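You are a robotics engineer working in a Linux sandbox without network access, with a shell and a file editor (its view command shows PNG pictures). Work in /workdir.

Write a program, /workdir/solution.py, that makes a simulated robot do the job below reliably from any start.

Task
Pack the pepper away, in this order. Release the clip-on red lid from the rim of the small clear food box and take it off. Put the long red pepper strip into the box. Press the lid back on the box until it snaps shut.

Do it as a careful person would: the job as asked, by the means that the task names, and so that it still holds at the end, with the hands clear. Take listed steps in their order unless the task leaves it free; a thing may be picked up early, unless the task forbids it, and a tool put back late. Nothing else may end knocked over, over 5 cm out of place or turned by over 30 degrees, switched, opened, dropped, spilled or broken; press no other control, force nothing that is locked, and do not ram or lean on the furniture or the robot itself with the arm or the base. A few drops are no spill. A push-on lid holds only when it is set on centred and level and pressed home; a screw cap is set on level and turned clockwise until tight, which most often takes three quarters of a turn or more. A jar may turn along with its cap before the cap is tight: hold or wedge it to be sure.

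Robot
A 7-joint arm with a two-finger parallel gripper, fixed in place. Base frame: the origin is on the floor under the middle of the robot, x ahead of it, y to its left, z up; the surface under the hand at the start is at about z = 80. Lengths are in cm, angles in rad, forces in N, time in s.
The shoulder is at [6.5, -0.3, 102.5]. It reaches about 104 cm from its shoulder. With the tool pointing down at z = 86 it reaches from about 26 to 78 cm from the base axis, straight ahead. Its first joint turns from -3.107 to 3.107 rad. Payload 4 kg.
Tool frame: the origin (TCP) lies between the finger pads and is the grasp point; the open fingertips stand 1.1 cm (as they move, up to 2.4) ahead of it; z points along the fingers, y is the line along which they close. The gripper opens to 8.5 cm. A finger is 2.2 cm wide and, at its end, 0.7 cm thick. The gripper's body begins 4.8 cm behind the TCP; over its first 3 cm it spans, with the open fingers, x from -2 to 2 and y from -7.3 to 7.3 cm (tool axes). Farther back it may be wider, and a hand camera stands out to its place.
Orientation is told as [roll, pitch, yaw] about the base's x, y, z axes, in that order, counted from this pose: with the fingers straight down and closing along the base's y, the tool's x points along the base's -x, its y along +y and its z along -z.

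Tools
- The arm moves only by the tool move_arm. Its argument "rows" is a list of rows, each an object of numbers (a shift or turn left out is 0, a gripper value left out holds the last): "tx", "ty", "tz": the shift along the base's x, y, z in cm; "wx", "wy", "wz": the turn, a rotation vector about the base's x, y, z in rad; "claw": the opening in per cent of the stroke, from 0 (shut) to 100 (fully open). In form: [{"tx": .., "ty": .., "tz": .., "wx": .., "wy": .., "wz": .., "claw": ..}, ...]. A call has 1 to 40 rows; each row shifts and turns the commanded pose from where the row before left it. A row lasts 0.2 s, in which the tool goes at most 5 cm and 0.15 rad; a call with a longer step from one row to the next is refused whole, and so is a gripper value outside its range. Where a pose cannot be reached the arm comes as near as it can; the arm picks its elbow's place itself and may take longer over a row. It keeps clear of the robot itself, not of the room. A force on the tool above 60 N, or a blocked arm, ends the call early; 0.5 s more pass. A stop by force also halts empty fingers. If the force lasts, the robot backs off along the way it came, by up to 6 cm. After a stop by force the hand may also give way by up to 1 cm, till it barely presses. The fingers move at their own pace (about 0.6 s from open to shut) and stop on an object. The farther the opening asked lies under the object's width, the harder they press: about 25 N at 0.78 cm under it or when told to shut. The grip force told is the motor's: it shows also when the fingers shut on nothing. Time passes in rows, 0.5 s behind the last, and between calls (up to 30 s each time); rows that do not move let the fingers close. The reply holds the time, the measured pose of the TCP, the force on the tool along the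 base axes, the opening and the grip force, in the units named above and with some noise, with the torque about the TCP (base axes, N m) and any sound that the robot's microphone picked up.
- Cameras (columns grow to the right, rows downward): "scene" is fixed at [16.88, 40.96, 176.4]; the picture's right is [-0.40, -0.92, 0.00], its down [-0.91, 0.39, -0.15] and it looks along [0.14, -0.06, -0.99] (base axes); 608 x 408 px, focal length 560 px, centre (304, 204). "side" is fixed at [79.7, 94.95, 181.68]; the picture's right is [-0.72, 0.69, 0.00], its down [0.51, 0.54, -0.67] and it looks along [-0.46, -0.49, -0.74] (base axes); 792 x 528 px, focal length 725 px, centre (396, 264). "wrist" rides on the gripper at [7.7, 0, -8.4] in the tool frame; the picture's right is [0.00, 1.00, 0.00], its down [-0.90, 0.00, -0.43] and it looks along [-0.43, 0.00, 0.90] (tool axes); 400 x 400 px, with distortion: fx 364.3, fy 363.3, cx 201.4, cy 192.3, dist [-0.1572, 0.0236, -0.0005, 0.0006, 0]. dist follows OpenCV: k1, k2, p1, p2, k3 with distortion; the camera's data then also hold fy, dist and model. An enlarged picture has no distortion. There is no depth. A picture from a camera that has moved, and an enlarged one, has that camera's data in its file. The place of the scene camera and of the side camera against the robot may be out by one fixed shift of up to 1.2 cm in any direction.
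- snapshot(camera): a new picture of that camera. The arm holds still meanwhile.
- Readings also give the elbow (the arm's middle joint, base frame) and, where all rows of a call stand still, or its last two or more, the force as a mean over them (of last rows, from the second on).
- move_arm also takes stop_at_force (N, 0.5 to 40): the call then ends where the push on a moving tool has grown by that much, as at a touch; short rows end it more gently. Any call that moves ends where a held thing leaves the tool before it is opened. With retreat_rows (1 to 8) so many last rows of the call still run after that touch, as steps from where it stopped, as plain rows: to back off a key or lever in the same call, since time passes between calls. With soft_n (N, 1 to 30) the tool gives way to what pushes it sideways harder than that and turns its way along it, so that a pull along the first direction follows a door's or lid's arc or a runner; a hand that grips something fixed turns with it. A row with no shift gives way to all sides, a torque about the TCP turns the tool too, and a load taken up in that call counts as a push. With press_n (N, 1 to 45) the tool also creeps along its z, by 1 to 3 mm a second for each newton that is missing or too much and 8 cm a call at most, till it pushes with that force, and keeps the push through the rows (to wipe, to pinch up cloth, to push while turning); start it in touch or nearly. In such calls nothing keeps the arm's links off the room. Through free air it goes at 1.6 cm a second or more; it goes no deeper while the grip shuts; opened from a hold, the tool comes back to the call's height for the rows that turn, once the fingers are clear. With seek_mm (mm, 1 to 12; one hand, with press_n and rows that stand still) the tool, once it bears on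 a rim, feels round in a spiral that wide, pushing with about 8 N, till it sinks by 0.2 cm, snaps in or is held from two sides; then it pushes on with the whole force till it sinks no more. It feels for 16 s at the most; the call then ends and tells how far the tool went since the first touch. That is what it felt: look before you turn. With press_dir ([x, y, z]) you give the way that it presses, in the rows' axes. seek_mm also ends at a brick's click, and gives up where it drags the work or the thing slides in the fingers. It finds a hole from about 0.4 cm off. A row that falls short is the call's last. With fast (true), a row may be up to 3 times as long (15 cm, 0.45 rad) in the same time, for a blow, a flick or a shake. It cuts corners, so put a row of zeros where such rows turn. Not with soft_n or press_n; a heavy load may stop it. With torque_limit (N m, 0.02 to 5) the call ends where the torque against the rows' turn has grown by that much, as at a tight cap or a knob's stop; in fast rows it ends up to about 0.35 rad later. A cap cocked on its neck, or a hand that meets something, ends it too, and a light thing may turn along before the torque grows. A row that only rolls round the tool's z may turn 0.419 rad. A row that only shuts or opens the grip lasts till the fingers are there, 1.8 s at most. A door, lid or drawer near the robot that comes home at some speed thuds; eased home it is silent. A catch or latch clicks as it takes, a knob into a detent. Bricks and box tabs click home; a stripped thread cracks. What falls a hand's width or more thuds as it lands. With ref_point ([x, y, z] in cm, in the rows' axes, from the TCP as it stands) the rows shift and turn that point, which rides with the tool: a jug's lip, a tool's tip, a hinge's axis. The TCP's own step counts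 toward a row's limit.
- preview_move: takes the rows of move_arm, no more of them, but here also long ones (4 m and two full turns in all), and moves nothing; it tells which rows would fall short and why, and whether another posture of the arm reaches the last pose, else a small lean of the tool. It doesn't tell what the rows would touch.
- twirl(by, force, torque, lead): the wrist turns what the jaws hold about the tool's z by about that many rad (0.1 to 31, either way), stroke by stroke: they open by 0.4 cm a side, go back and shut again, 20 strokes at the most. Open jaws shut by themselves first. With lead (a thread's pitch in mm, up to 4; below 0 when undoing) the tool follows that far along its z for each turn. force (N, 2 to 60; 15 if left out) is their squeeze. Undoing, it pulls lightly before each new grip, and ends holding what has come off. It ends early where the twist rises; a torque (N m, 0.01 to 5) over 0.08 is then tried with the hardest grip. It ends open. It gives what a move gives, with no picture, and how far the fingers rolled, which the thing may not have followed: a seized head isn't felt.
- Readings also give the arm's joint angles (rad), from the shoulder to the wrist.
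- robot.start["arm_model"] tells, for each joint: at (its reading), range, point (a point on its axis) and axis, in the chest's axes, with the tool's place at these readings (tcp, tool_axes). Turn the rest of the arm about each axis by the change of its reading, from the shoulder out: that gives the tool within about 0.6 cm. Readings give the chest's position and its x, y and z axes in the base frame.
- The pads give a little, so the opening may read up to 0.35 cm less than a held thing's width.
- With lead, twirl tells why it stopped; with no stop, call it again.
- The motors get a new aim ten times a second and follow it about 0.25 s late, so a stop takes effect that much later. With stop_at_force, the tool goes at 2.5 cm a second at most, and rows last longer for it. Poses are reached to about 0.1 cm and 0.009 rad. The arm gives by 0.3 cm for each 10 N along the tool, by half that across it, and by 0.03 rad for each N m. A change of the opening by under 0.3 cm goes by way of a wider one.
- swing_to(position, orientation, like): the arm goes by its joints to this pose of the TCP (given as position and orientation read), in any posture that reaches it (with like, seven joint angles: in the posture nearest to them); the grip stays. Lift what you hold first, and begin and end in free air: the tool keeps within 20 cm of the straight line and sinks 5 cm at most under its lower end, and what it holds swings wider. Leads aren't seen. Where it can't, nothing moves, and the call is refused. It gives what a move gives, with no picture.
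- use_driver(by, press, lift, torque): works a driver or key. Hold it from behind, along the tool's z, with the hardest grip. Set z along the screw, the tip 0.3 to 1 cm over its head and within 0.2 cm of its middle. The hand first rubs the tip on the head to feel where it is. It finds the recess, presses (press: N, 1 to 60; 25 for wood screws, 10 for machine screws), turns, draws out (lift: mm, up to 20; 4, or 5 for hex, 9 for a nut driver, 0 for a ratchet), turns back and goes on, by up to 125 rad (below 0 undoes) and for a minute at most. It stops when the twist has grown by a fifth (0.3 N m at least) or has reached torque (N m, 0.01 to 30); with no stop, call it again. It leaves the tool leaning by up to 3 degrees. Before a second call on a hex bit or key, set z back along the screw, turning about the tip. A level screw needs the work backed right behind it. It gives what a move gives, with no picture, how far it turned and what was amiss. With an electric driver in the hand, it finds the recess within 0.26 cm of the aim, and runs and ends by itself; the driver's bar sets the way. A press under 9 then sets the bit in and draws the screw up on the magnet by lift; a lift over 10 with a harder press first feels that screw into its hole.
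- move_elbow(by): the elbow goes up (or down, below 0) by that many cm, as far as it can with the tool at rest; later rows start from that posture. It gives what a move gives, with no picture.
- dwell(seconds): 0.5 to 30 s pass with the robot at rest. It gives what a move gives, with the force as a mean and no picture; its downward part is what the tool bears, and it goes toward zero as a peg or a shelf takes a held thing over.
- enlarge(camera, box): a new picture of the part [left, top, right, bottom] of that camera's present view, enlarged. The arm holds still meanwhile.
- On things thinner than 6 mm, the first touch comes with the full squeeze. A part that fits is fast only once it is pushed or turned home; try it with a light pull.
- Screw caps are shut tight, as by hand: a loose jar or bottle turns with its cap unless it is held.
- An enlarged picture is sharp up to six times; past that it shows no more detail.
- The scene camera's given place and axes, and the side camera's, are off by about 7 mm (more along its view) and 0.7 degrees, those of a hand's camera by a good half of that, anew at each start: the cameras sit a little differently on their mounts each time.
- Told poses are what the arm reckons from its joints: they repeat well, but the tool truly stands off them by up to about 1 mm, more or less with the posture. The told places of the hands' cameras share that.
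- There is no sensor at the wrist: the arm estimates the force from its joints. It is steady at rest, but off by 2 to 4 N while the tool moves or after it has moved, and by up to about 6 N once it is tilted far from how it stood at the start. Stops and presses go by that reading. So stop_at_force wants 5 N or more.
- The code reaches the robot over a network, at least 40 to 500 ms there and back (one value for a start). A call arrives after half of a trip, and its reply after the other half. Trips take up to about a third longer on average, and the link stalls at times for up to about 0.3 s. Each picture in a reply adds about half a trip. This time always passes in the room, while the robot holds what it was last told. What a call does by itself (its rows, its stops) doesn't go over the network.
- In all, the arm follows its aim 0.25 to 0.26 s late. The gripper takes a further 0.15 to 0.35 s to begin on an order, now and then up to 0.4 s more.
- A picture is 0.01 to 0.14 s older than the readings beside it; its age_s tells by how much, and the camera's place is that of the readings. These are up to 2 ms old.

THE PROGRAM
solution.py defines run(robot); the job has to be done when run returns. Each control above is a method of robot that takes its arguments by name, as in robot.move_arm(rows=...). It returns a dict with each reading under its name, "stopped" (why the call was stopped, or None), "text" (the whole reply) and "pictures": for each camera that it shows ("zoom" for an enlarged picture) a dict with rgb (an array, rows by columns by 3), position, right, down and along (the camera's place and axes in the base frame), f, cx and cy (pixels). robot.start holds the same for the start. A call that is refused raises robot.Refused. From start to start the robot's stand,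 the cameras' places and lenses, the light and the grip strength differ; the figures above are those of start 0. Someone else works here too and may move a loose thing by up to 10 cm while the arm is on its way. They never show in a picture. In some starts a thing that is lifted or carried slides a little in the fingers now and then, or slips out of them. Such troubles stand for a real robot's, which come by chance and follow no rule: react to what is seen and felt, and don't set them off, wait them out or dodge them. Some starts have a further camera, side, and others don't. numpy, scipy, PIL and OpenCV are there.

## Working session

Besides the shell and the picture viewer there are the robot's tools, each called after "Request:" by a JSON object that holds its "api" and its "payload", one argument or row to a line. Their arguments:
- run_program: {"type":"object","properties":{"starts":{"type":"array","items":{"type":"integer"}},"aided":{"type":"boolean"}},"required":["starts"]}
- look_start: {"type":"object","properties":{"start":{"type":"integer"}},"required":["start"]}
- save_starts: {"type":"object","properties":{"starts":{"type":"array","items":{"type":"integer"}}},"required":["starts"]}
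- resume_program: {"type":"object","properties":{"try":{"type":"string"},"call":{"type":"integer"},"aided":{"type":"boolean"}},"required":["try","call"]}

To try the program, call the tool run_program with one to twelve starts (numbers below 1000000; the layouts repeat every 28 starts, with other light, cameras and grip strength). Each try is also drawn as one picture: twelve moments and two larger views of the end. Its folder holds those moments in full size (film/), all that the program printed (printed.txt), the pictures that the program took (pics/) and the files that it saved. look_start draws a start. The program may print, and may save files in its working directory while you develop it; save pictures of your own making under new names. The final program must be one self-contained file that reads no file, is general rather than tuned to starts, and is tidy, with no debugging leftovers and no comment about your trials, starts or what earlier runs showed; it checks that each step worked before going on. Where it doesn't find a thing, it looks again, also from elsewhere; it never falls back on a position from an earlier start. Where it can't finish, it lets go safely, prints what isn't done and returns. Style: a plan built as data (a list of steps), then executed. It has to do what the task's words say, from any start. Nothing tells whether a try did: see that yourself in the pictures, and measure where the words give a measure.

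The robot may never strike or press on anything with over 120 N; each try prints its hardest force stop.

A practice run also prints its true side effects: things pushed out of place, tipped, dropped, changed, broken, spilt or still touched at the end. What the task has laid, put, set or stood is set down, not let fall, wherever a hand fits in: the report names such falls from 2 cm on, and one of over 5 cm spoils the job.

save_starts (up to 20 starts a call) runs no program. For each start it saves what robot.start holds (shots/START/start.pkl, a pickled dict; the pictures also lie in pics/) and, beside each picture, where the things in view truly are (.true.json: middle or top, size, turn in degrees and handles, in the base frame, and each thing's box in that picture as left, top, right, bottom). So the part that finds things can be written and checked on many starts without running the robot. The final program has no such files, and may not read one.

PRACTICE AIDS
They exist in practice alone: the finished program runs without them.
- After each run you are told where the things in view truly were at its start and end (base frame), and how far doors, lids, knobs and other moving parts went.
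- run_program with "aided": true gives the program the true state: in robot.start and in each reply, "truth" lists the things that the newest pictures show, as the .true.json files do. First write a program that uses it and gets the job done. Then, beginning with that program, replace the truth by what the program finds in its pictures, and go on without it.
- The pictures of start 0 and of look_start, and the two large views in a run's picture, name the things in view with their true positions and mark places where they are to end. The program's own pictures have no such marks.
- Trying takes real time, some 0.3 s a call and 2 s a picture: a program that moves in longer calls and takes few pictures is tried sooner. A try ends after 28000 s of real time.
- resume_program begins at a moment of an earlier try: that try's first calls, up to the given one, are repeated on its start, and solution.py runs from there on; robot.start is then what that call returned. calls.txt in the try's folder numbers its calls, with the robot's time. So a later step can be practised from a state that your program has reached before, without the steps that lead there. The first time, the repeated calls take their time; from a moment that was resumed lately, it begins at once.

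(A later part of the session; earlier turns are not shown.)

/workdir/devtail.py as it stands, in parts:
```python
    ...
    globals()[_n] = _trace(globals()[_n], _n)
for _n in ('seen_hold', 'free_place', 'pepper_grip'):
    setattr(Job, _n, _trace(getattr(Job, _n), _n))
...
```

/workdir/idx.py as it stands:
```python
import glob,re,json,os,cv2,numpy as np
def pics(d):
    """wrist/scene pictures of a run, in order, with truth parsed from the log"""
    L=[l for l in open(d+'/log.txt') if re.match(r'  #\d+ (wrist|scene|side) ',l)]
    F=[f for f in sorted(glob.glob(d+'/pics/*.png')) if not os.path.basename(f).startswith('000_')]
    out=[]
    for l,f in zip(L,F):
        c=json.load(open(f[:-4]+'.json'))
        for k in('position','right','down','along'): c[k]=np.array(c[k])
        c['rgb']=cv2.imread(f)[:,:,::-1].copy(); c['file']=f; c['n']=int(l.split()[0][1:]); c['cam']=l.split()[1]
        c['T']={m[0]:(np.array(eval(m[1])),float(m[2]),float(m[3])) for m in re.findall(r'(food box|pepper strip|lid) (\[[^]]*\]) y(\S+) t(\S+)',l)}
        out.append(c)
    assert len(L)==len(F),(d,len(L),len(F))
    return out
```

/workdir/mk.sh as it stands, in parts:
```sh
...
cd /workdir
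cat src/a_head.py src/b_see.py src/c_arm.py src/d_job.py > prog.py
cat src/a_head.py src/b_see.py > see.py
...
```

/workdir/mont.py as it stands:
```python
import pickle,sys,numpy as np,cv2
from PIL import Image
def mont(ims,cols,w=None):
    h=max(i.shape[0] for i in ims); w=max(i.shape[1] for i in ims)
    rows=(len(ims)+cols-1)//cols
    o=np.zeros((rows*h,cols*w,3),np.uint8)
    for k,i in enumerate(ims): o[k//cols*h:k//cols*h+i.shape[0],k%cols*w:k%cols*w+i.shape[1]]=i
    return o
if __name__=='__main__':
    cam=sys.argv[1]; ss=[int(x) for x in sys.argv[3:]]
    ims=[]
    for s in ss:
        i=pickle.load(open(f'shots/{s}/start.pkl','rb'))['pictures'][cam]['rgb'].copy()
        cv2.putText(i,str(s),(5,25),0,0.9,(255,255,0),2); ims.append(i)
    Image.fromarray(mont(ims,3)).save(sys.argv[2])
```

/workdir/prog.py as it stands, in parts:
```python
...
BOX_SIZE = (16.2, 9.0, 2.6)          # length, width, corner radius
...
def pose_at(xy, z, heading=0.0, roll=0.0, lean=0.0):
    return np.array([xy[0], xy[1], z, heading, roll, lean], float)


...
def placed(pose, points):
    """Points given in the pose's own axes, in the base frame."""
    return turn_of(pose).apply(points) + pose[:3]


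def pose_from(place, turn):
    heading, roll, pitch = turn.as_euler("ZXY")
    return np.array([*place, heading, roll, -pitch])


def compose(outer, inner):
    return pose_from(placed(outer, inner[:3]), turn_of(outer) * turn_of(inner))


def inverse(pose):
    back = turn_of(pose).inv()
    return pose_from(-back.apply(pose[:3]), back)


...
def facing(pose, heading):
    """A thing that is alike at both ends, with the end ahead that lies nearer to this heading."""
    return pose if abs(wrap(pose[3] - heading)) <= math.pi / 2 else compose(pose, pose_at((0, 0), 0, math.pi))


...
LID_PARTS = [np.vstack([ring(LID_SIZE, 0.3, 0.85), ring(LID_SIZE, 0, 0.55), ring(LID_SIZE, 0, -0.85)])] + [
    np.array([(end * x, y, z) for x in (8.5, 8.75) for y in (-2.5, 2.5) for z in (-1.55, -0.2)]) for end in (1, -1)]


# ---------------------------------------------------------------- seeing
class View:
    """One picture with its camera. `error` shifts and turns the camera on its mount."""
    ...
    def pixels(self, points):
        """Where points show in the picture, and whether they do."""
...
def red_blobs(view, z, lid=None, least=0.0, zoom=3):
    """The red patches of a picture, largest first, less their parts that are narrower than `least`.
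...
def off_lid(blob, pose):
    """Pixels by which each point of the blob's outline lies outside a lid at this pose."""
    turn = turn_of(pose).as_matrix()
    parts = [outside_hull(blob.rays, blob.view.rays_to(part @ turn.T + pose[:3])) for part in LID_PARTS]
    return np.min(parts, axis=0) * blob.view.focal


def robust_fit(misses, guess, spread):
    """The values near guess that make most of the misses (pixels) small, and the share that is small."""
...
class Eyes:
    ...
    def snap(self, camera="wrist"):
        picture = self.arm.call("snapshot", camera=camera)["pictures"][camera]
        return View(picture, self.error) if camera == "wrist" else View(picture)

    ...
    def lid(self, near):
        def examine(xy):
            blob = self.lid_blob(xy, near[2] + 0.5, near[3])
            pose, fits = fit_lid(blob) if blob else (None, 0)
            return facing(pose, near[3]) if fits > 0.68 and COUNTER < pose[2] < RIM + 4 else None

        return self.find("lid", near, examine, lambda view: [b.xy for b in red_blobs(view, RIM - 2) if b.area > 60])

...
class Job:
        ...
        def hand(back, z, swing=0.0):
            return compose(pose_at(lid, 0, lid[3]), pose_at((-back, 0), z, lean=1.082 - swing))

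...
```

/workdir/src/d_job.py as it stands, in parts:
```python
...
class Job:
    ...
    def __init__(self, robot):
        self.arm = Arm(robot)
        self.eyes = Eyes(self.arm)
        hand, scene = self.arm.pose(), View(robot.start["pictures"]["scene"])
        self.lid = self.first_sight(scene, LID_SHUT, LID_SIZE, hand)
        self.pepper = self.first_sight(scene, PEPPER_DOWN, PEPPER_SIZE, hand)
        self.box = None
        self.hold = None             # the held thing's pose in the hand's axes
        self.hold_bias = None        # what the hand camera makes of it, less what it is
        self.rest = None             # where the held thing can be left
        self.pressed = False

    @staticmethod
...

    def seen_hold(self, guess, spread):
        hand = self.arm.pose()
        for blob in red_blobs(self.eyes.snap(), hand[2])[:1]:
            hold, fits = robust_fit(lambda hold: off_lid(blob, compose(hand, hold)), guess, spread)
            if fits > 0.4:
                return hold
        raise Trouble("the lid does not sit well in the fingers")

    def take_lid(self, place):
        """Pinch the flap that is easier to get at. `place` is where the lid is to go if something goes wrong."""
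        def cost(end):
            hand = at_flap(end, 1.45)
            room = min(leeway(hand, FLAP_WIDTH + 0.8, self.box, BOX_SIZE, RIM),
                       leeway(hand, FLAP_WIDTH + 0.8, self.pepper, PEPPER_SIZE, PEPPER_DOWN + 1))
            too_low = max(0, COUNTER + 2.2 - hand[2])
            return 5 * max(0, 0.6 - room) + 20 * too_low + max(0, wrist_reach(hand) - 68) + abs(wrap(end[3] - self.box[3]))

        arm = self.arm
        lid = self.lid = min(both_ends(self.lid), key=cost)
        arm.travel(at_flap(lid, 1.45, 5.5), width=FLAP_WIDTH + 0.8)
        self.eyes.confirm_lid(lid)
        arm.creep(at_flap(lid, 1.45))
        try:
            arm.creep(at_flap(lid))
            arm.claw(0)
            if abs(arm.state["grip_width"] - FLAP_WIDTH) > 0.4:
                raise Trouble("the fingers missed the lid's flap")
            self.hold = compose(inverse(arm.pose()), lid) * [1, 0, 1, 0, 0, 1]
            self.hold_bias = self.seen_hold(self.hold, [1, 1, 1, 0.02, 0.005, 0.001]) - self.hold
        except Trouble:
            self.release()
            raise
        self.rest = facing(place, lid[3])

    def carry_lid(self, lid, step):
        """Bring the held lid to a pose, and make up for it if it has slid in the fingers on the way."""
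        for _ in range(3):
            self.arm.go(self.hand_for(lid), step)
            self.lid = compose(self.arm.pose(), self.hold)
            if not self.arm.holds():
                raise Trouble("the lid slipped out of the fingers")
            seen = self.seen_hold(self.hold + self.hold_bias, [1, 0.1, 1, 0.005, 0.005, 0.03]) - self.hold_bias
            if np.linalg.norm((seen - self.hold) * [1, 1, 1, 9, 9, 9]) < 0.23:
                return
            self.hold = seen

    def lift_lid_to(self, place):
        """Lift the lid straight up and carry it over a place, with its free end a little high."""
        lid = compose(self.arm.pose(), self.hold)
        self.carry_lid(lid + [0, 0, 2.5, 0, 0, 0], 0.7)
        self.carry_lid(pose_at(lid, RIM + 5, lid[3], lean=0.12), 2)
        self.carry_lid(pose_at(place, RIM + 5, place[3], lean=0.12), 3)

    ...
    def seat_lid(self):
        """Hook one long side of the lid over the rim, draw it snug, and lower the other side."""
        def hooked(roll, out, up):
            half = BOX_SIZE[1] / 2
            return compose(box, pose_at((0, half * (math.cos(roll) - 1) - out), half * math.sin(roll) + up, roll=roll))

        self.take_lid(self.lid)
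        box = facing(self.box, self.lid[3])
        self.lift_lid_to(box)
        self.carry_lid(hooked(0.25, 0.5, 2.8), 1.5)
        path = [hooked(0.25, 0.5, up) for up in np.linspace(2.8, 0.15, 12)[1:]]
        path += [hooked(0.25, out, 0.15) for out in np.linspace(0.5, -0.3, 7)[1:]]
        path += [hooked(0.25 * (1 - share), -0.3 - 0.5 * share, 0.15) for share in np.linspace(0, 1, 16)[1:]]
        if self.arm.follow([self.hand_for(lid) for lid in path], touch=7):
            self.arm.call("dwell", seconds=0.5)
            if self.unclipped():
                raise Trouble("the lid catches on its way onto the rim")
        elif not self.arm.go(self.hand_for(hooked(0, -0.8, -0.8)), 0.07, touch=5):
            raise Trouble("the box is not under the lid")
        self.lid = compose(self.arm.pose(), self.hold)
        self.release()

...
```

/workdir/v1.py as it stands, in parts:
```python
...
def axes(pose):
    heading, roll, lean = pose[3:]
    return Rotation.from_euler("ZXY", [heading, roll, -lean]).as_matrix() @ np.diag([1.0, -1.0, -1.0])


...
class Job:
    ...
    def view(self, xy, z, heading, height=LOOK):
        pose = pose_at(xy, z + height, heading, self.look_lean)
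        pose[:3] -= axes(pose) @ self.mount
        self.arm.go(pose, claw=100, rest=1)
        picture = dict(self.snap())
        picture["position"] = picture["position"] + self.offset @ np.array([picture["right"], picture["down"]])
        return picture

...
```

```bash
cd /workdir && cat > t_hold2.py <<'E'
import sys,re,glob,pickle,numpy as np,cv2
from idx import pics
from prog import *
from mont import mont
from PIL import Image
def load(d):
    L=open(d+'/log.txt').read().split('\n'); P={p['n']:p for p in pics(d)}
    err=np.array(eval(re.search(r'\[.*\]',[l for l in L if '> fit_camera' in l][-1])[0]))
    out={}
    for i,l in enumerate(L):
        m=re.search(r' p(\[[^]]*\]) o(\[[^]]*\])',l)
        if m: hand=pose_from(eval(m[1]),Rotation.from_euler('xyz',eval(m[2]))*Rotation.from_euler('z',math.pi))
        if '> seen_hold' in l and 'wrist' in L[i-1]:
            n=int(L[i-1].split()[0][1:]); out[n]=(P[n],hand,np.array(eval(re.search(r'\[.*\]',l)[0])))
    return out,err
if __name__=='__main__':
  ims=[]
  for a in sys.argv[1:]:
    d,n=a.split(':'); out,err=load('runs/'+d); p,hand,seen=out[int(n)]
    v=View(p,err); b=red_blobs(v,hand[2])[0]
    pose,f=robust_fit(lambda h: off_lid(b,compose(hand,h)),seen,[1,.1,1,.02,.02,.0001])
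    off=off_lid(b,compose(hand,pose))
    im=cv2.resize(p['rgb'],None,fx=1.2,fy=1.2)
    px,_=v.pixels(v.place+np.column_stack([b.rays,np.ones(len(b.rays))])@v.axes.T*10)
    for q,o in zip(px,off): cv2.circle(im,tuple(np.int32(q*1.2)),2,(0,255,0) if abs(o)<0.7 else (255,255,0) if abs(o)<1.5 else (0,0,255),-1)
    ims.append(im)
    print(a,seen,[ (dl,round(robust_fit(lambda h: off_lid(b,compose(hand,h)),seen+[0,0,dl*9,0,0,dl],[1,.1,1,.02,.02,.0001])[1],2)) for dl in(-.1,-.05,0,.05,.1)])
  Image.fromarray(mont(ims,3)).save('t.png')
E
python3 t_hold2.py 038_start115:107 038_start115:113 038_start115:123 038_start114:82 038_start114:86 031_start5:122
```

```text
038_start115:107 [ 9.16  0.02 -0.39  0.   -0.   -0.  ] [(-0.1, np.float64(0.94)), (-0.05, np.float64(0.94)), (0, np.float64(0.93)), (0.05, np.float64(0.93)), (0.1, np.float64(0.93))]
038_start115:113 [ 9.21 -0.   -0.74 -0.   -0.   -0.04] [(-0.1, np.float64(0.94)), (-0.05, np.float64(0.94)), (0, np.float64(0.93)), (0.05, np.float64(0.92)), (0.1, np.float64(0.92))]
038_start115:123 [ 9.29 -0.   -1.32 -0.   -0.   -0.14] [(-0.1, np.float64(0.94)), (-0.05, np.float64(0.95)), (0, np.float64(0.94)), (0.05, np.float64(0.93)), (0.1, np.float64(0.92))]
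038_start114:82 [ 9.2   0.04 -0.4  -0.01 -0.    0.  ] [(-0.1, np.float64(0.62)), (-0.05, np.float64(0.81)), (0, np.float64(0.96)), (0.05, np.float64(0.78)), (0.1, np.float64(0.57))]
038_start114:86 [ 9.3   0.05 -1.   -0.   -0.01 -0.07] [(-0.1, np.float64(0.53)), (-0.05, np.float64(0.74)), (0, np.float64(0.96)), (0.05, np.float64(0.7)), (0.1, np.float64(0.46))]
031_start5:122 [ 9.19  0.01 -0.37 -0.   -0.   -0.  ] [(-0.1, np.float64(0.94)), (-0.05, np.float64(0.93)), (0, np.float64(0.92)), (0.05, np.float64(0.91)), (0.1, np.float64(0.92))]
```

View /workdir/t.png

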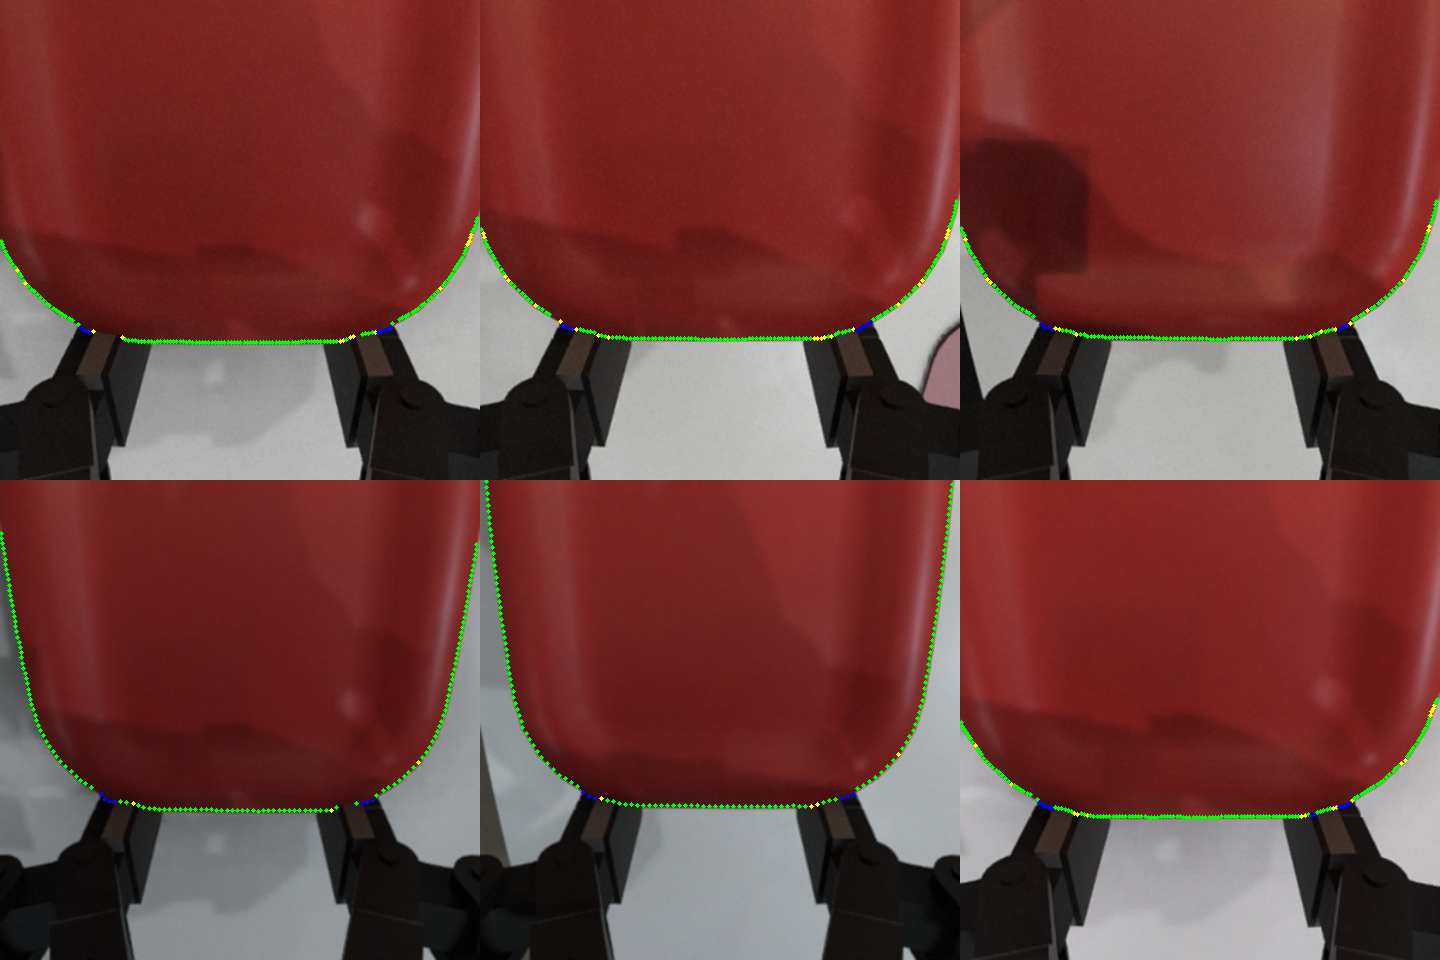

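```bash
cd /workdir && cat > t_hold3.py <<'E'
import sys,glob,pickle,numpy as np
from t_hold2 import *
data=[]
for d in sorted(sum([glob.glob('runs/'+a) for a in ('029*','030*','031*','032*','033*','034*','038*')],[])):
    try: out,err=load(d)
    except (AssertionError,IndexError,FileNotFoundError): continue
    L=open(d+'/log.txt').read().split('\n'); fresh=True; 
    for i,l in enumerate(L):
        m=re.search(r' w([\d.]+)/([\d.]+)',l)
        if m and (float(m[2])<2 or float(m[1])<4): fresh=True
        if '> seen_hold' in l and 'wrist' in L[i-1]:
            n=int(L[i-1].split()[0][1:]); p,hand,seen=out[n]
            if 'lid' not in p['T']: continue
            # exact hand pose from the camera's place
            v=View(p,err); b=red_blobs(v,hand[2])
            if not b: continue
            b=b[0]; b.view.rgb=None
            if fresh: seq=[]; data.append((d,seq)); fresh=False
            seq.append(dict(n=n,blob=b,hand=hand,seen=seen,true=placed(inverse(hand),p['T']['lid'][0]),f=p['f']))
pickle.dump(data,open('holddata.pkl','wb'))
print(len(data))
E
python3 t_hold3.py && cat > t_hold4.py <<'E'
import pickle,numpy as np
from prog import *
data=pickle.load(open('holddata.pkl','rb'))
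print('focals',np.percentile([s[0]['f'] for d,s in data],[0,10,25,50,75,90,100]).round())
R=[]
for d,seq in data:
    if seq[0]['f']>375: continue
    fits=[]
    for s in seq:
        h=s['seen']
        for _ in range(2): h,f=robust_fit(lambda h: off_lid(s['blob'],compose(s['hand'],h)),h,[1,.3,1,.02,.02,.1])
        fits.append(h)
    for a,b in zip(fits,fits[1:]):
        if abs(b[5]-a[5])>0.02 or np.abs(b-a)[:3].max()>0.2:
            near=lambda h: placed(h,[-8.6,0,-1.0])
            print(d[5:],int(seq[0]['f']),'lean %.3f->%.3f'%(a[5],b[5]),'flap moves',np.round(near(b)-near(a),2))
E
python3 t_hold4.py
```

```text
186
focals [364. 364. 364. 364. 364. 364. 364.]
029_start14 364 lean -0.002->-0.129 flap moves [0.07 0.01 0.05]
029_start14 364 lean -0.001->-0.076 flap moves [ 0.03 -0.01 -0.57]
029_start14 364 lean -0.081->-0.131 flap moves [ 0.04 -0.02  0.04]
029_start14 364 lean -0.133->-0.206 flap moves [-0.02  0.02  0.01]
029_start15 364 lean 0.004->-0.040 flap moves [-0.   -0.02 -0.02]
029_start2 364 lean 0.013->-0.010 flap moves [0.02 0.   0.03]
029_start2 364 lean -0.010->0.013 flap moves [-0.03  0.   -0.04]
029_start7 364 lean -0.012->-0.093 flap moves [ 0.03 -0.02  0.04]
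029_start7 364 lean -0.007->-0.051 flap moves [-0.01  0.05 -1.01]
030_start18 364 lean -0.016->0.007 flap moves [-0.05 -0.04 -0.05]
030_start19 364 lean 0.003->0.025 flap moves [-0.03  0.05 -0.05]
030_start22 364 lean -0.009->-0.088 flap moves [0.06 0.01 0.03]
030_start22 364 lean -0.090->-0.067 flap moves [-0.06  0.01 -0.08]
030_start23 364 lean -0.003->-0.035 flap moves [0.05 0.03 0.05]
030_start23 364 lean 0.001->-0.072 flap moves [ 0.07  0.01 -0.65]
030_start23 364 lean -0.073->-0.212 flap moves [-0.05  0.04  0.08]
030_start26 364 lean -0.016->-0.063 flap moves [ 0.05 -0.05  0.02]
030_start26 364 lean -0.016->0.008 flap moves [-0.05  0.05 -0.13]
031_start0 364 lean 0.030->0.009 flap moves [-0.    0.02  0.05]
031_start11 364 lean 0.010->-0.022 flap moves [0.03 0.04 0.01]
031_start2 364 lean -0.014->0.008 flap moves [-0.02  0.04 -0.04]
031_start3 364 lean -0.017->0.012 flap moves [-0.05  0.04 -0.07]
031_start3 364 lean -0.019->0.015 flap moves [-0.03  0.03 -0.05]
031_start4 364 lean -0.000->-0.134 flap moves [0.06 0.01 0.01]
031_start5 364 lean -0.105->-0.079 flap moves [ 0.01  0.03 -0.08]
031_start5 364 lean -0.079->-0.122 flap moves [-0.   -0.04  0.12]
031_start5 364 lean -0.091->-0.046 flap moves [ 0.01  0.01 -0.11]
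031_start5 364 lean -0.046->-0.095 flap moves [-0.02 -0.    0.14]
031_start5 364 lean -0.131->-0.077 flap moves [ 0.01  0.04 -0.16]
031_start5 364 lean -0.077->-0.156 flap moves [ 0.   -0.06  0.21]
031_start5 364 lean -0.156->-0.103 flap moves [-0.02  0.07 -0.12]
031_start6 364 lean 0.016->-0.018 flap moves [0.06 0.02 0.04]
031_start7 364 lean -0.015->-0.081 flap moves [-0.01  0.05  0.07]
032_start11 364 lean 0.011->-0.061 flap moves [-0.01 -0.01 -1.3 ]
032_start11 364 lean -0.068->-0.150 flap moves [-0.09  0.01  0.06]
032_start11 364 lean 0.029->0.063 flap moves [-0.05  0.06 -0.12]
032_start11 364 lean 0.061->0.029 flap moves [ 0.05 -0.13  0.13]
032_start11 364 lean 0.039->-0.037 flap moves [ 0.02 -0.01 -0.01]
032_start11 364 lean 0.012->0.036 flap moves [ 0.03  0.02 -0.02]
032_start11 364 lean 0.036->0.009 flap moves [-0.03 -0.01  0.05]
032_start5 364 lean -0.214->-0.104 flap moves [-0.04 -0.06 -0.21]
032_start5 364 lean -0.110->-0.134 flap moves [-0.01  0.13  0.04]
032_start5 364 lean -0.124->-0.104 flap moves [-0.01 -0.06 -0.05]
032_start5 364 lean -0.104->-0.135 flap moves [-0.    0.03  0.06]
032_start5 364 lean -0.105->-0.085 flap moves [ 0.01  0.02 -0.04]
032_start5 364 lean -0.085->-0.119 flap moves [-0.03 -0.    0.05]
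032_start6 364 lean 0.013->-0.073 flap moves [ 0.01 -0.02  0.01]
032_start6 364 lean 0.010->-0.064 flap moves [ 0.02  0.01 -0.2 ]
032_start6 364 lean -0.069->-0.136 flap moves [-0.03 -0.    0.01]
032_start6 364 lean 0.010->-0.035 flap moves [ 0.01 -0.   -0.06]
032_start6 364 lean 0.009->-0.062 flap moves [-0.    0.01 -0.67]
032_start6 364 lean -0.053->-0.122 flap moves [-0.04  0.01 -0.04]
033_start1 364 lean 0.015->0.337 flap moves [ 0.63 -0.03  0.27]
033_start1 364 lean 0.028->0.003 flap moves [0.06 0.02 0.08]
033_start4 364 lean 0.001->-0.033 flap moves [ 0.    0.   -0.02]
033_start5 364 lean -0.113->-0.092 flap moves [ 0.03  0.02 -0.06]
033_start5 364 lean -0.092->-0.113 flap moves [-0.04  0.    0.03]
033_start6 364 lean 0.004->-0.034 flap moves [-0.03 -0.04 -0.01]
033_start7 364 lean -0.057->-0.079 flap moves [-0.01  0.04 -0.07]
034_start100 364 lean 0.019->-0.002 flap moves [ 0.    0.04 -0.02]
034_start102 364 lean 0.006->-0.050 flap moves [ 0.06  0.02 -0.7 ]
034_start104 364 lean 0.002->-0.062 flap moves [-0.03 -0.01  0.05]
034_start104 364 lean 0.007->-0.027 flap moves [-0.02  0.03 -0.02]
034_start105 364 lean 0.018->-0.041 flap moves [0.04 0.03 0.04]
034_start105 364 lean -0.042->-0.105 flap moves [ 0.02  0.01 -0.01]
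034_start108 364 lean 0.012->-0.084 flap moves [ 0.01 -0.02  0.13]
034_start108 364 lean -0.085->-0.053 flap moves [-0.06  0.01 -0.08]
034_start110 364 lean -0.039->-0.002 flap moves [-0.02 -0.02 -0.12]
034_start110 364 lean -0.002->-0.023 flap moves [-0.03 -0.06  0.06]
038_start114 364 lean -0.002->-0.073 flap moves [ 0.03 -0.03  0.01]
038_start115 364 lean -0.118->-0.138 flap moves [0.05 0.   0.05]
038_start115 364 lean -0.138->-0.110 flap moves [ 0.01 -0.04 -0.08]
038_start115 364 lean -0.120->-0.098 flap moves [ 0.    0.02 -0.03]
038_start115 364 lean -0.106->-0.083 flap moves [-0.01  0.01 -0.04]
038_start115 364 lean -0.088->-0.178 flap moves [ 0.07 -0.01  0.1 ]
038_start115 364 lean -0.166->-0.195 flap moves [0.01 0.05 0.08]
038_start115 364 lean -0.150->-0.123 flap moves [ 0.02 -0.02 -0.1 ]
038_start115 364 lean -0.113->-0.091 flap moves [ 0.02 -0.   -0.07]
038_start115 364 lean -0.091->-0.034 flap moves [-0.02  0.   -0.13]
038_start115 364 lean -0.034->-0.192 flap moves [ 0.03 -0.03  0.31]
038_start115 364 lean -0.180->-0.201 flap moves [-0.04  0.03  0.03]
038_start115 364 lean -0.098->-0.151 flap moves [0.   0.03 0.06]
038_start117 364 lean -0.021->-0.048 flap moves [0.02 0.06 0.08]
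038_start118 364 lean 0.005->-0.047 flap moves [-0.   -0.01 -0.02]
038_start119 364 lean -0.027->-0.003 flap moves [-0.01  0.01 -0.08]
038_start120 364 lean 0.009->-0.058 flap moves [ 0.03 -0.03 -0.75]
038_start121 364 lean 0.011->-0.014 flap moves [0.03 0.05 0.04]
038_start123 364 lean -0.011->-0.084 flap moves [ 0.06 -0.05  0.08]
038_start123 364 lean -0.015->-0.046 flap moves [ 0.04  0.02 -0.03]
038_start123 364 lean -0.053->-0.025 flap moves [-0.05  0.08 -0.11]
```

```bash
cd /workdir && cat > t_hold5.py <<'E'
import pickle,sys,numpy as np
from multiprocessing import Pool
from prog import *
data=pickle.load(open('holddata.pkl','rb'))
def trial(a):
    pz,sx,sl=a
    C=pose_at((8.6,0),-pz); E=[]
    for d,seq in data:
        if len(seq)<2 or abs(seq[0]['hand'][4])>0.1 or '033_start1'==d[5:]: continue
        def fit(s,g,sp): return robust_fit(lambda p: off_lid(s['blob'],compose(compose(s['hand'],p),C)),g,sp)
        true0=compose(pose_at(seq[0]['true'][:2],seq[0]['true'][2]),inverse(C))
        first,_=fit(seq[0],true0,[1,1,1,.02,.005,.001])
        for s in seq[1:]:
            p,f=fit(s,first,[sx,.1,1,.005,.005,sl])
            h=compose(true0+p-first,C)
            old=s['seen'][:3]-seq[0]['seen'][:3]+seq[0]['true']
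            E.append([*(h[:3]-s['true'])[[0,2]],*(old-s['true'])[[0,2]],f,abs(s['true'][2]-seq[0]['true'][2])>0.25])
    E=np.array(E); sl_=E[:,5]>0
    f=lambda e:'%.2f/%.2f/%.2f'%(e.mean(),e.std(),np.abs(e).max())
    return '%s n=%d new z %s slid %s x %s | old z %s x %s minfit %.2f'%(a,len(E),f(E[:,1]),f(E[sl_,1]),f(E[:,0]),f(E[:,3]),f(E[:,2]),E[:,4].min())
with Pool() as P:
    for r in P.imap(trial,[(-1.0,.01,.1),(-1.0,.003,.1),(-1.0,.003,.03),(-1.3,.003,.1),(-1.3,.01,.1),(-1.6,.003,.1),(-1.0,.03,.03),(-1.3,.006,.03)]): print(r,flush=True)
E
nproc; time python3 t_hold5.py
```

```text
2
(-1.0, 0.01, 0.1) n=748 new z 0.03/0.09/0.42 slid 0.04/0.09/0.42 x -0.01/0.05/0.21 | old z -0.02/0.13/0.65 x 0.01/0.06/0.24 minfit 0.85
(-1.0, 0.003, 0.1) n=748 new z 0.03/0.10/0.44 slid 0.05/0.10/0.44 x -0.01/0.05/0.22 | old z -0.02/0.13/0.65 x 0.01/0.06/0.24 minfit 0.82
(-1.0, 0.003, 0.03) n=748 new z 0.03/0.09/0.41 slid 0.05/0.09/0.41 x -0.01/0.05/0.21 | old z -0.02/0.13/0.65 x 0.01/0.06/0.24 minfit 0.82
(-1.3, 0.003, 0.1) n=748 new z 0.03/0.12/0.59 slid 0.02/0.11/0.56 x -0.01/0.06/0.31 | old z -0.02/0.13/0.65 x 0.01/0.06/0.24 minfit 0.75
(-1.3, 0.01, 0.1) n=748 new z 0.02/0.11/0.59 slid 0.02/0.10/0.49 x -0.01/0.06/0.31 | old z -0.02/0.13/0.65 x 0.01/0.06/0.24 minfit 0.81
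(-1.6, 0.003, 0.1) n=748 new z 0.00/0.20/1.27 slid -0.02/0.16/0.67 x -0.00/0.08/0.35 | old z -0.02/0.13/0.65 x 0.01/0.06/0.24 minfit 0.58
(-1.0, 0.03, 0.03) n=748 new z 0.02/0.07/0.28 slid 0.03/0.07/0.24 x 0.00/0.05/0.17 | old z -0.02/0.13/0.65 x 0.01/0.06/0.24 minfit 0.89
(-1.3, 0.006, 0.03) n=748 new z 0.03/0.10/0.56 slid 0.03/0.09/0.43 x -0.01/0.06/0.29 | old z -0.02/0.13/0.65 x 0.01/0.06/0.24 minfit 0.76
real	4m13.002s
user	8m13.460s
sys	0m0.188s
```

```bash
cd /workdir && sed -i 's/P.imap(trial,\[.*\]): print/P.imap(trial,[(-1.0,.06,.03),(-.7,.03,.03),(-1.0,.03,.015),(-.7,.05,.02)]): print/' t_hold5.py && python3 t_hold5.py
```

```text
(-1.0, 0.06, 0.03) n=748 new z 0.01/0.08/0.30 slid 0.02/0.07/0.19 x 0.00/0.05/0.20 | old z -0.02/0.13/0.65 x 0.01/0.06/0.24 minfit 0.89
(-0.7, 0.03, 0.03) n=748 new z 0.02/0.07/0.25 slid 0.04/0.07/0.25 x -0.00/0.05/0.17 | old z -0.02/0.13/0.65 x 0.01/0.06/0.24 minfit 0.89
(-1.0, 0.03, 0.015) n=748 new z 0.02/0.07/0.24 slid 0.07/0.08/0.24 x -0.00/0.05/0.17 | old z -0.02/0.13/0.65 x 0.01/0.06/0.24 minfit 0.87
(-0.7, 0.05, 0.02) n=748 new z 0.02/0.07/0.22 slid 0.05/0.07/0.22 x 0.00/0.05/0.19 | old z -0.02/0.13/0.65 x 0.01/0.06/0.24 minfit 0.89
```

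```bash
cd /workdir && python3 - <<'E'
d=open('src/d_job.py').read()
def rep(old,new):
    global d
    assert d.count(old)==1,old
    d=d.replace(old,new)
rep('''        self.hold_bias = None        # what the hand camera makes of it, less what it is
''','''        self.pinched = None          # the flap's pose there when it was taken, and what the hand camera made of it
''')
rep('''        self.pressed = False
''','''        self.side = 1                # the side on which the lid was last hooked over the rim
        self.pressed = False
''')
rep('''    def seen_hold(self, guess, spread):
        hand = self.arm.pose()
        for blob in red_blobs(self.eyes.snap(), hand[2])[:1]:
            hold, fits = robust_fit(lambda hold: off_lid(blob, compose(hand, hold)), guess, spread)
            if fits > 0.4:
                return hold
''','''    def seen_flap(self, guess, spread):
        """The pinched flap's pose in the hand's axes, as the hand camera sees it."""
        hand = self.arm.pose()
        for blob in red_blobs(self.eyes.snap(), hand[2])[:1]:
            flap, fits = robust_fit(lambda flap: off_lid(blob, compose(hand, compose(flap, FLAP_TO_LID))), guess, spread)
            if fits > 0.4:
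                return flap
''')
rep('''            self.hold_bias = self.seen_hold(self.hold, [1, 1, 1, 0.02, 0.005, 0.001]) - self.hold
''','''            flap = compose(self.hold, inverse(FLAP_TO_LID))
            self.pinched = flap, self.seen_flap(flap, [1, 1, 1, 0.02, 0.005, 0.001])
''')
rep('''        """Bring the held lid to a pose, and make up for it if it has slid in the fingers on the way."""
        for _ in range(3):
''','''        """Bring the held lid to a pose, and make up for it if it has sunk or swung in the fingers on the way."""
        flap, looked = self.pinched
        for _ in range(3):
''')
rep('''            seen = self.seen_hold(self.hold + self.hold_bias, [1, 0.1, 1, 0.005, 0.005, 0.03]) - self.hold_bias
            if np.linalg.norm((seen - self.hold) * [1, 1, 1, 9, 9, 9]) < 0.23:
                return
            self.hold = seen
''','''            slide = self.seen_flap(looked, [0.04, 0.1, 1, 0.005, 0.005, 0.025]) - looked
            hold = compose(flap + slide, FLAP_TO_LID)
            if np.linalg.norm((hold - self.hold) * [1, 1, 1, 9, 9, 9]) < 0.23:
                return
            self.hold = hold
''')
rep('''        """Hook one long side of the lid over the rim, draw it snug, and lower the other side."""
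        def hooked(roll, out, up):
            half = BOX_SIZE[1] / 2
            return compose(box, pose_at((0, half * (math.cos(roll) - 1) - out), half * math.sin(roll) + up, roll=roll))

        self.take_lid(self.lid)
        box = facing(self.box, self.lid[3])
        self.lift_lid_to(box)
''','''        """Hook one long side of the lid over the rim, draw it snug, and lower the other side.

        That draws the box along a little, so the two sides take turns.
        """
        def hooked(roll, out, up):
            half = BOX_SIZE[1] / 2
            across = half * (math.cos(roll) - 1) - out
            return compose(box, pose_at((0, self.side * across), half * math.sin(roll) + up, roll=self.side * roll))

        self.take_lid(self.lid)
        box = facing(self.box, self.lid[3])
        self.lift_lid_to(box)
        self.side *= -1
''')
open('src/d_job.py','w').write(d)
a=open('src/a_head.py').read()
a=a.replace('''for z in (-1.55, -0.2)]) for end in (1, -1)]
''','''for z in (-1.55, -0.2)]) for end in (1, -1)]
FLAP_TO_LID = pose_at((8.6, 0), 0.85)
''')
open('src/a_head.py','w').write(a)
E
sed -i "s/'seen_hold'/'seen_flap'/" devtail.py && ./mk.sh && python3 -m pyflakes prog.py 2>&1 | head
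```

```text
python3.13: No module named pyflakes
```

Request:
{"api": "run_program", "payload": {
  "starts": [115,122,120,102,124,125,126,127],
  "aided": true
}}

```text
start 115: the program ran to its end; ended at 195 s after 108 calls; force stops 0; side effects: none; picture: runs/039_start115/film.png
truly, at the start (base frame, cm): food box middle [44.0, 27.0, 83.0], turned -90.0 degrees; pepper strip middle [63.1, 1.0, 81.2], turned -90.0 degrees; lid middle [44.0, 27.0, 85.9], turned -90.0 degrees
truly, at the end (base frame, cm): food box middle [44.9, 27.4, 83.0], turned -89.0 degrees; pepper strip middle [44.9, 27.2, 81.2], turned -90.0 degrees; lid middle [44.9, 27.4, 85.9], turned -89.0 degrees; minced chicken middle [63.4, 25.2, 82.0]; mince cup middle [65.7, 23.4, 83.8], turned -72.0 degrees; chicken morsel middle [66.7, 28.2, 82.1]; stove knob middle [70.3, 42.0, 84.0], turned to 0.0 degrees (shut 0.0, open 170.0); starch cup middle [78.8, 23.6, 83.8], turned -99.0 degrees; gas can lever middle [71.1, 48.7, 85.4], slid to 0.0 (shut 0.0, open 2.4); chopping board middle [68.0, -4.9, 80.2], turned -90.0 degrees; carrot piece middle [63.0, -11.0, 81.8], turned -90.0 degrees; gas can cover middle [83.4, 41.0, 86.7], turned to -0.0 degrees (shut 0.0, open 108.0); ladle middle [80.2, 50.1, 97.1], turned -118.0 degrees
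truly, parts that move: stove knob turns from 0 (shut) to 170 (open) degrees: 0 at the start, 0 to 0 on the way, 0 at the end; gas can lever slides from 0 (shut) to 24 (open) mm: 0 at the start, 0 to 0 on the way, 0 at the end; utensil drawer slides from 0 (shut) to 330 (open) mm: 0 at the start, 0 to 0 on the way, 0 at the end; gas can cover turns from 0 (shut) to 108 (open) degrees: -0 at the start, -0 to -0 on the way, -0 at the end; kitchen timer dial turns from 0 (shut) to 355 (open) degrees: 0 at the start, 0 to 0 on the way, 0 at the end

start 122: the program ran to its end; ended at 227 s after 106 calls; force stops 0; side effects: none; picture: runs/039_start122/film.png
truly, at the start (base frame, cm): food box middle [15.5, 53.7, 83.0], turned -45.0 degrees; pepper strip middle [47.4, 48.8, 81.2], turned -45.0 degrees; lid middle [15.5, 53.7, 85.9], turned -45.0 degrees
truly, at the end (base frame, cm): food box middle [15.7, 54.8, 83.0], turned -47.0 degrees; pepper strip middle [15.9, 54.8, 81.2], turned -49.0 degrees; lid middle [15.7, 54.8, 85.9], turned -47.0 degrees; minced chicken middle [30.5, 66.2, 82.0]; mince cup middle [33.4, 66.6, 83.8], turned -27.0 degrees; chicken morsel middle [30.8, 70.7, 82.1]; utensil drawer middle [28.1, 44.5, 70.2], slid to 0.0 (shut 0.0, open 33.0); stove knob middle [23.5, 83.0, 84.0], turned to 0.0 degrees (shut 0.0, open 170.0); starch cup middle [42.5, 75.9, 83.8], turned -54.0 degrees; gas can lever middle [19.4, 88.3, 85.4], slid to 0.0 (shut 0.0, open 2.4); chopping board middle [55.1, 48.2, 80.2], turned -45.0 degrees; carrot piece middle [55.8, 40.4, 81.8], turned -45.0 degrees; gas can cover middle [33.5, 91.6, 86.7], turned to -0.0 degrees (shut 0.0, open 108.0); ladle middle [24.8, 95.7, 97.1], turned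 -73.0 degrees
truly, parts that move: utensil drawer slides from 0 (shut) to 330 (open) mm: 0 at the start, 0 to 0 on the way, 0 at the end; stove knob turns from 0 (shut) to 170 (open) degrees: 0 at the start, 0 to 0 on the way, 0 at the end; gas can lever slides from 0 (shut) to 24 (open) mm: 0 at the start, 0 to 0 on the way, 0 at the end; cutlery drawer slides from 0 (shut) to 330 (open) mm: 0 at the start, 0 to 0 on the way, 0 at the end; gas can cover turns from 0 (shut) to 108 (open) degrees: -0 at the start, -0 to -0 on the way, -0 at the end; kitchen timer dial turns from 0 (shut) to 355 (open) degrees: 0 at the start, 0 to 0 on the way, 0 at the end

start 120: the program ran to its end; ended at 190 s after 108 calls; force stops 0; side effects: none; picture: runs/039_start120/film.png
truly, at the start (base frame, cm): food box middle [19.1, 50.2, 83.0], turned -45.0 degrees; pepper strip middle [50.9, 45.3, 81.2], turned -45.0 degrees; lid middle [19.1, 50.2, 85.9], turned -45.0 degrees
truly, at the end (base frame, cm): food box middle [19.4, 51.3, 83.0], turned -45.0 degrees; pepper strip middle [19.5, 51.2, 81.2], turned -46.0 degrees; lid middle [19.4, 51.3, 85.9], turned -45.0 degrees; minced chicken middle [34.1, 62.7, 82.0]; mince cup middle [36.9, 63.1, 83.8], turned -27.0 degrees; chicken morsel middle [34.3, 67.1, 82.1]; stove knob middle [27.1, 79.4, 84.0], turned to 0.0 degrees (shut 0.0, open 170.0); starch cup middle [46.1, 72.4, 83.8], turned -54.0 degrees; gas can lever middle [22.9, 84.8, 85.4], slid to 0.0 (shut 0.0, open 2.4); chopping board middle [58.6, 44.7, 80.2], turned -45.0 degrees; carrot piece middle [59.4, 36.8, 81.8], turned -45.0 degrees; gas can cover middle [37.0, 88.0, 86.7], turned to -0.0 degrees (shut 0.0, open 108.0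); ladle middle [28.3, 92.1, 97.1], turned -73.0 degrees
truly, parts that move: utensil drawer slides from 0 (shut) to 330 (open) mm: 0 at the start, 0 to 0 on the way, 0 at the end; stove knob turns from 0 (shut) to 170 (open) degrees: 0 at the start, 0 to 0 on the way, 0 at the end; gas can lever slides from 0 (shut) to 24 (open) mm: 0 at the start, 0 to 0 on the way, 0 at the end; gas can cover turns from 0 (shut) to 108 (open) degrees: -0 at the start, -0 to -0 on the way, -0 at the end; kitchen timer dial turns from 0 (shut) to 355 (open) degrees: 0 at the start, 0 to 0 on the way, 0 at the end
REFUSED swing_to it found no way there; nothing moved

start 102: the program ran to its end; ended at 224 s after 113 calls; force stops 0; side effects: none; picture: runs/039_start102/film.png
truly, at the start (base frame, cm): food box middle [15.5, 53.7, 83.0], turned -45.0 degrees; pepper strip middle [47.4, 48.8, 81.2], turned -45.0 degrees; kitchen timer dial middle [67.2, 21.2, 84.8], turned to 0.0 degrees (shut 0.0, open 355.0); carrot piece middle [55.8, 40.4, 81.8], turned -45.0 degrees; kitchen timer middle [67.2, 21.2, 81.7], turned -35.0 degrees; chopping board middle [55.1, 48.2, 80.2], turned -45.0 degrees; salt shaker middle [78.8, 37.2, 84.4], turned -45.0 degrees; linen drawer middle [60.5, 12.1, 70.2], slid to 0.0 (shut 0.0, open 33.0)
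truly, at the end (base frame, cm): food box middle [15.9, 54.7, 83.0], turned -44.0 degrees; pepper strip middle [16.0, 54.7, 81.2], turned -46.0 degrees; lid middle [15.9, 54.7, 85.9], turned -44.0 degrees; minced chicken middle [30.5, 66.2, 82.0]; mince cup middle [33.4, 66.6, 83.8], turned -27.0 degrees; chicken morsel middle [30.8, 70.7, 82.1]; utensil drawer middle [28.1, 44.5, 70.2], slid to 0.0 (shut 0.0, open 33.0); stove knob middle [23.5, 83.0, 84.0], turned to 0.0 degrees (shut 0.0, open 170.0); starch cup middle [42.5, 75.9, 83.8], turned -54.0 degrees; gas can lever middle [19.4, 88.3, 85.4], slid to 0.0 (shut 0.0, open 2.4); chopping board middle [55.1, 48.2, 80.2], turned -45.0 degrees; carrot piece middle [55.8, 40.4, 81.8], turned -45.0 degrees; gas can cover middle [33.5, 91.6, 86.7], turned to -0.0 degrees (shut 0.0, open 108.0); ladle middle [24.8, 95.7, 97.1], turned -73.0 degrees
truly, parts that move: kitchen timer dial turns from 0 (shut) to 355 (open) degrees: 0 at the start, 0 to 0 on the way, 0 at the end; linen drawer slides from 0 (shut) to 330 (open) mm: 0 at the start, 0 to 0 on the way, 0 at the end; stove knob turns from 0 (shut) to 170 (open) degrees: 0 at the start, 0 to 0 on the way, 0 at the end; utensil drawer slides from 0 (shut) to 330 (open) mm: 0 at the start, 0 to 0 on the way, 0 at the end; gas can lever slides from 0 (shut) to 24 (open) mm: 0 at the start, 0 to 0 on the way, 0 at the end; gas can cover turns from 0 (shut) to 108 (open) degrees: -0 at the start, -0 to -0 on the way, -0 at the end

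start 124: the program ran to its end; ended at 227 s after 111 calls; force stops 0; side effects: none; picture: runs/039_start124/film.png
truly, at the start (base frame, cm): food box middle [19.1, 50.2, 83.0], turned -45.0 degrees; pepper strip middle [50.9, 45.3, 81.2], turned -45.0 degrees; lid middle [19.1, 50.2, 85.9], turned -45.0 degrees
truly, at the end (base frame, cm): food box middle [19.4, 51.2, 83.0], turned -45.0 degrees; pepper strip middle [19.4, 51.2, 81.2], turned -45.0 degrees; lid middle [19.4, 51.2, 85.9], turned -45.0 degrees; minced chicken middle [34.1, 62.7, 82.0]; mince cup middle [36.9, 63.1, 83.8], turned -27.0 degrees; chicken morsel middle [34.3, 67.1, 82.1]; utensil drawer middle [31.6, 41.0, 70.2], slid to 0.0 (shut 0.0, open 33.0); stove knob middle [27.1, 79.4, 84.0], turned to 0.0 degrees (shut 0.0, open 170.0); starch cup middle [46.1, 72.4, 83.8], turned -54.0 degrees; gas can lever middle [22.9, 84.8, 85.4], slid to 0.0 (shut 0.0, open 2.4); chopping board middle [58.6, 44.7, 80.2], turned -45.0 degrees; carrot piece middle [59.4, 36.8, 81.8], turned -45.0 degrees; gas can cover middle [37.0, 88.0, 86.7], turned to -0.0 degrees (shut 0.0, open 108.0); ladle middle [28.3, 92.1, 97.1], turned -73.0 degrees
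truly, parts that move: stove knob turns from 0 (shut) to 170 (open) degrees: 0 at the start, 0 to 0 on the way, 0 at the end; gas can lever slides from 0 (shut) to 24 (open) mm: 0 at the start, 0 to 0 on the way, 0 at the end; utensil drawer slides from 0 (shut) to 330 (open) mm: 0 at the start, 0 to 0 on the way, 0 at the end; gas can cover turns from 0 (shut) to 108 (open) degrees: -0 at the start, -0 to -0 on the way, -0 at the end; cutlery drawer slides from 0 (shut) to 330 (open) mm: 0 at the start, 0 to 0 on the way, 0 at the end; kitchen timer dial turns from 0 (shut) to 355 (open) degrees: 0 at the start, 0 to 0 on the way, 0 at the end

start 125: the program ran to its end; ended at 226 s after 108 calls; force stops 0; side effects: none; picture: runs/039_start125/film.png
truly, at the start (base frame, cm): food box middle [22.6, 53.7, 83.0], turned -45.0 degrees; pepper strip middle [54.5, 48.9, 81.2], turned -45.0 degrees; lid middle [22.6, 53.7, 85.9], turned -45.0 degrees; carrot piece middle [62.9, 40.4, 81.8], turned -45.0 degrees
truly, at the end (base frame, cm): food box middle [23.1, 54.5, 83.0], turned -45.0 degrees; pepper strip middle [23.3, 54.3, 81.2], turned -45.0 degrees; lid middle [23.1, 54.5, 85.9], turned -45.0 degrees; minced chicken middle [37.6, 66.2, 82.0]; mince cup middle [40.5, 66.6, 83.8], turned -27.0 degrees; chicken morsel middle [37.8, 70.7, 82.1]; utensil drawer middle [35.1, 44.5, 70.2], slid to 0.0 (shut 0.0, open 33.0); stove knob middle [30.6, 83.0, 84.0], turned to 0.0 degrees (shut 0.0, open 170.0); starch cup middle [49.6, 75.9, 83.8], turned -54.0 degrees; gas can lever middle [26.4, 88.3, 85.4], slid to 0.0 (shut 0.0, open 2.4); chopping board middle [62.1, 48.2, 80.2], turned -45.0 degrees; carrot piece middle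 [62.9, 40.4, 81.8], turned -45.0 degrees; gas can cover middle [40.6, 91.6, 86.7], turned to -0.0 degrees (shut 0.0, open 108.0); ladle middle [31.8, 95.7, 97.1], turned -73.0 degrees
truly, parts that move: stove knob turns from 0 (shut) to 170 (open) degrees: 0 at the start, 0 to 0 on the way, 0 at the end; gas can lever slides from 0 (shut) to 24 (open) mm: 0 at the start, 0 to 0 on the way, 0 at the end; utensil drawer slides from 0 (shut) to 330 (open) mm: 0 at the start, 0 to 0 on the way, 0 at the end; gas can cover turns from 0 (shut) to 108 (open) degrees: -0 at the start, -0 to -0 on the way, -0 at the end; kitchen timer dial turns from 0 (shut) to 355 (open) degrees: 0 at the start, 0 to 0 on the way, 0 at the end; linen drawer slides from 0 (shut) to 330 (open) mm: 0 at the start, 0 to 0 on the way, 0 at the end

start 126: the program ran to its end; ended at 262 s after 141 calls; force stops 0; side effects: none; picture: runs/039_start126/film.png
truly, at the start (base frame, cm): food box middle [15.5, 53.7, 83.0], turned -45.0 degrees; pepper strip middle [47.4, 48.8, 81.2], turned -45.0 degrees; lid middle [15.5, 53.7, 85.9], turned -45.0 degrees
truly, at the end (base frame, cm): food box middle [15.2, 54.2, 83.0], turned -46.0 degrees; pepper strip middle [15.3, 54.1, 81.2], turned -48.0 degrees; lid middle [15.2, 54.2, 85.9], turned -46.0 degrees; minced chicken middle [30.5, 66.2, 82.0]; mince cup middle [33.4, 66.6, 83.8], turned -27.0 degrees; chicken morsel middle [30.8, 70.7, 82.1]; utensil drawer middle [28.1, 44.5, 70.2], slid to 0.0 (shut 0.0, open 33.0); stove knob middle [23.5, 83.0, 84.0], turned to 0.0 degrees (shut 0.0, open 170.0); starch cup middle [42.5, 75.9, 83.8], turned -54.0 degrees; gas can lever middle [19.4, 88.3, 85.4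], slid to 0.0 (shut 0.0, open 2.4); chopping board middle [55.1, 48.2, 80.2], turned -45.0 degrees; carrot piece middle [55.8, 40.4, 81.8], turned -45.0 degrees
truly, parts that move: stove knob turns from 0 (shut) to 170 (open) degrees: 0 at the start, 0 to 0 on the way, 0 at the end; utensil drawer slides from 0 (shut) to 330 (open) mm: 0 at the start, 0 to 0 on the way, 0 at the end; gas can lever slides from 0 (shut) to 24 (open) mm: 0 at the start, 0 to 0 on the way, 0 at the end; cutlery drawer slides from 0 (shut) to 330 (open) mm: 0 at the start, 0 to 0 on the way, 0 at the end; gas can cover turns from 0 (shut) to 108 (open) degrees: -0 at the start, -0 to -0 on the way, -0 at the end; kitchen timer dial turns from 0 (shut) to 355 (open) degrees: 0 at the start, 0 to 0 on the way, 0 at the end
Trying to set the lid on the box: the lid catches on its way onto the rim

start 127: the program ran to its end; ended at 202 s after 108 calls; force stops 0; side effects: none; picture: runs/039_start127/film.png
truly, at the start (base frame, cm): food box middle [44.0, 27.0, 83.0], turned -90.0 degrees; pepper strip middle [63.1, 1.0, 81.2], turned -90.0 degrees; lid middle [44.0, 27.0, 85.9], turned -90.0 degrees; mince cup middle [65.7, 23.4, 83.8], turned -72.0 degrees; minced chicken middle [63.4, 25.2, 82.0]; chicken morsel middle [66.7, 28.2, 82.1]; starch cup middle [78.8, 23.6, 83.8], turned -99.0 degrees; chopping board middle [68.0, -4.9, 80.2], turned -90.0 degrees; utensil drawer middle [46.3, 11.6, 70.2], slid to 0.0 (shut 0.0, open 33.0); carrot piece middle [63.0, -11.0, 81.8], turned -90.0 degrees; stove knob middle [70.3, 42.0, 84.0], turned to 0.0 degrees (shut 0.0, open 170.0)
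truly, at the end (base frame, cm): food box middle [44.8, 27.4, 83.0], turned -90.0 degrees; pepper strip middle [44.7, 27.2, 81.2], turned -90.0 degrees; lid middle [44.8, 27.4, 85.9], turned -90.0 degrees; minced chicken middle [63.4, 25.2, 82.0]; mince cup middle [65.7, 23.4, 83.8], turned -72.0 degrees; chicken morsel middle [66.7, 28.2, 82.1]; utensil drawer middle [46.3, 11.6, 70.2], slid to 0.0 (shut 0.0, open 33.0); stove knob middle [70.3, 42.0, 84.0], turned to 0.0 degrees (shut 0.0, open 170.0); starch cup middle [78.8, 23.6, 83.8], turned -99.0 degrees; chopping board middle [68.0, -4.9, 80.2], turned -90.0 degrees; carrot piece middle [63.0, -11.0, 81.8], turned -90.0 degrees; gas can cover middle [83.5, 41.0, 86.7], turned to -0.0 degrees (shut 0.0, open 108.0)
truly, parts that move: utensil drawer slides from 0 (shut) to 330 (open) mm: 0 at the start, 0 to 0 on the way, 0 at the end; stove knob turns from 0 (shut) to 170 (open) degrees: 0 at the start, 0 to 0 on the way, 0 at the end; cutlery drawer slides from 0 (shut) to 330 (open) mm: 0 at the start, 0 to 0 on the way, 0 at the end; gas can cover turns from 0 (shut) to 108 (open) degrees: -0 at the start, -0 to -0 on the way, -0 at the end; kitchen timer dial turns from 0 (shut) to 355 (open) degrees: 0 at the start, 0 to 0 on the way, 0 at the end; linen drawer slides from 0 (shut) to 330 (open) mm: 0 at the start, 0 to 0 on the way, 0 at the end
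```

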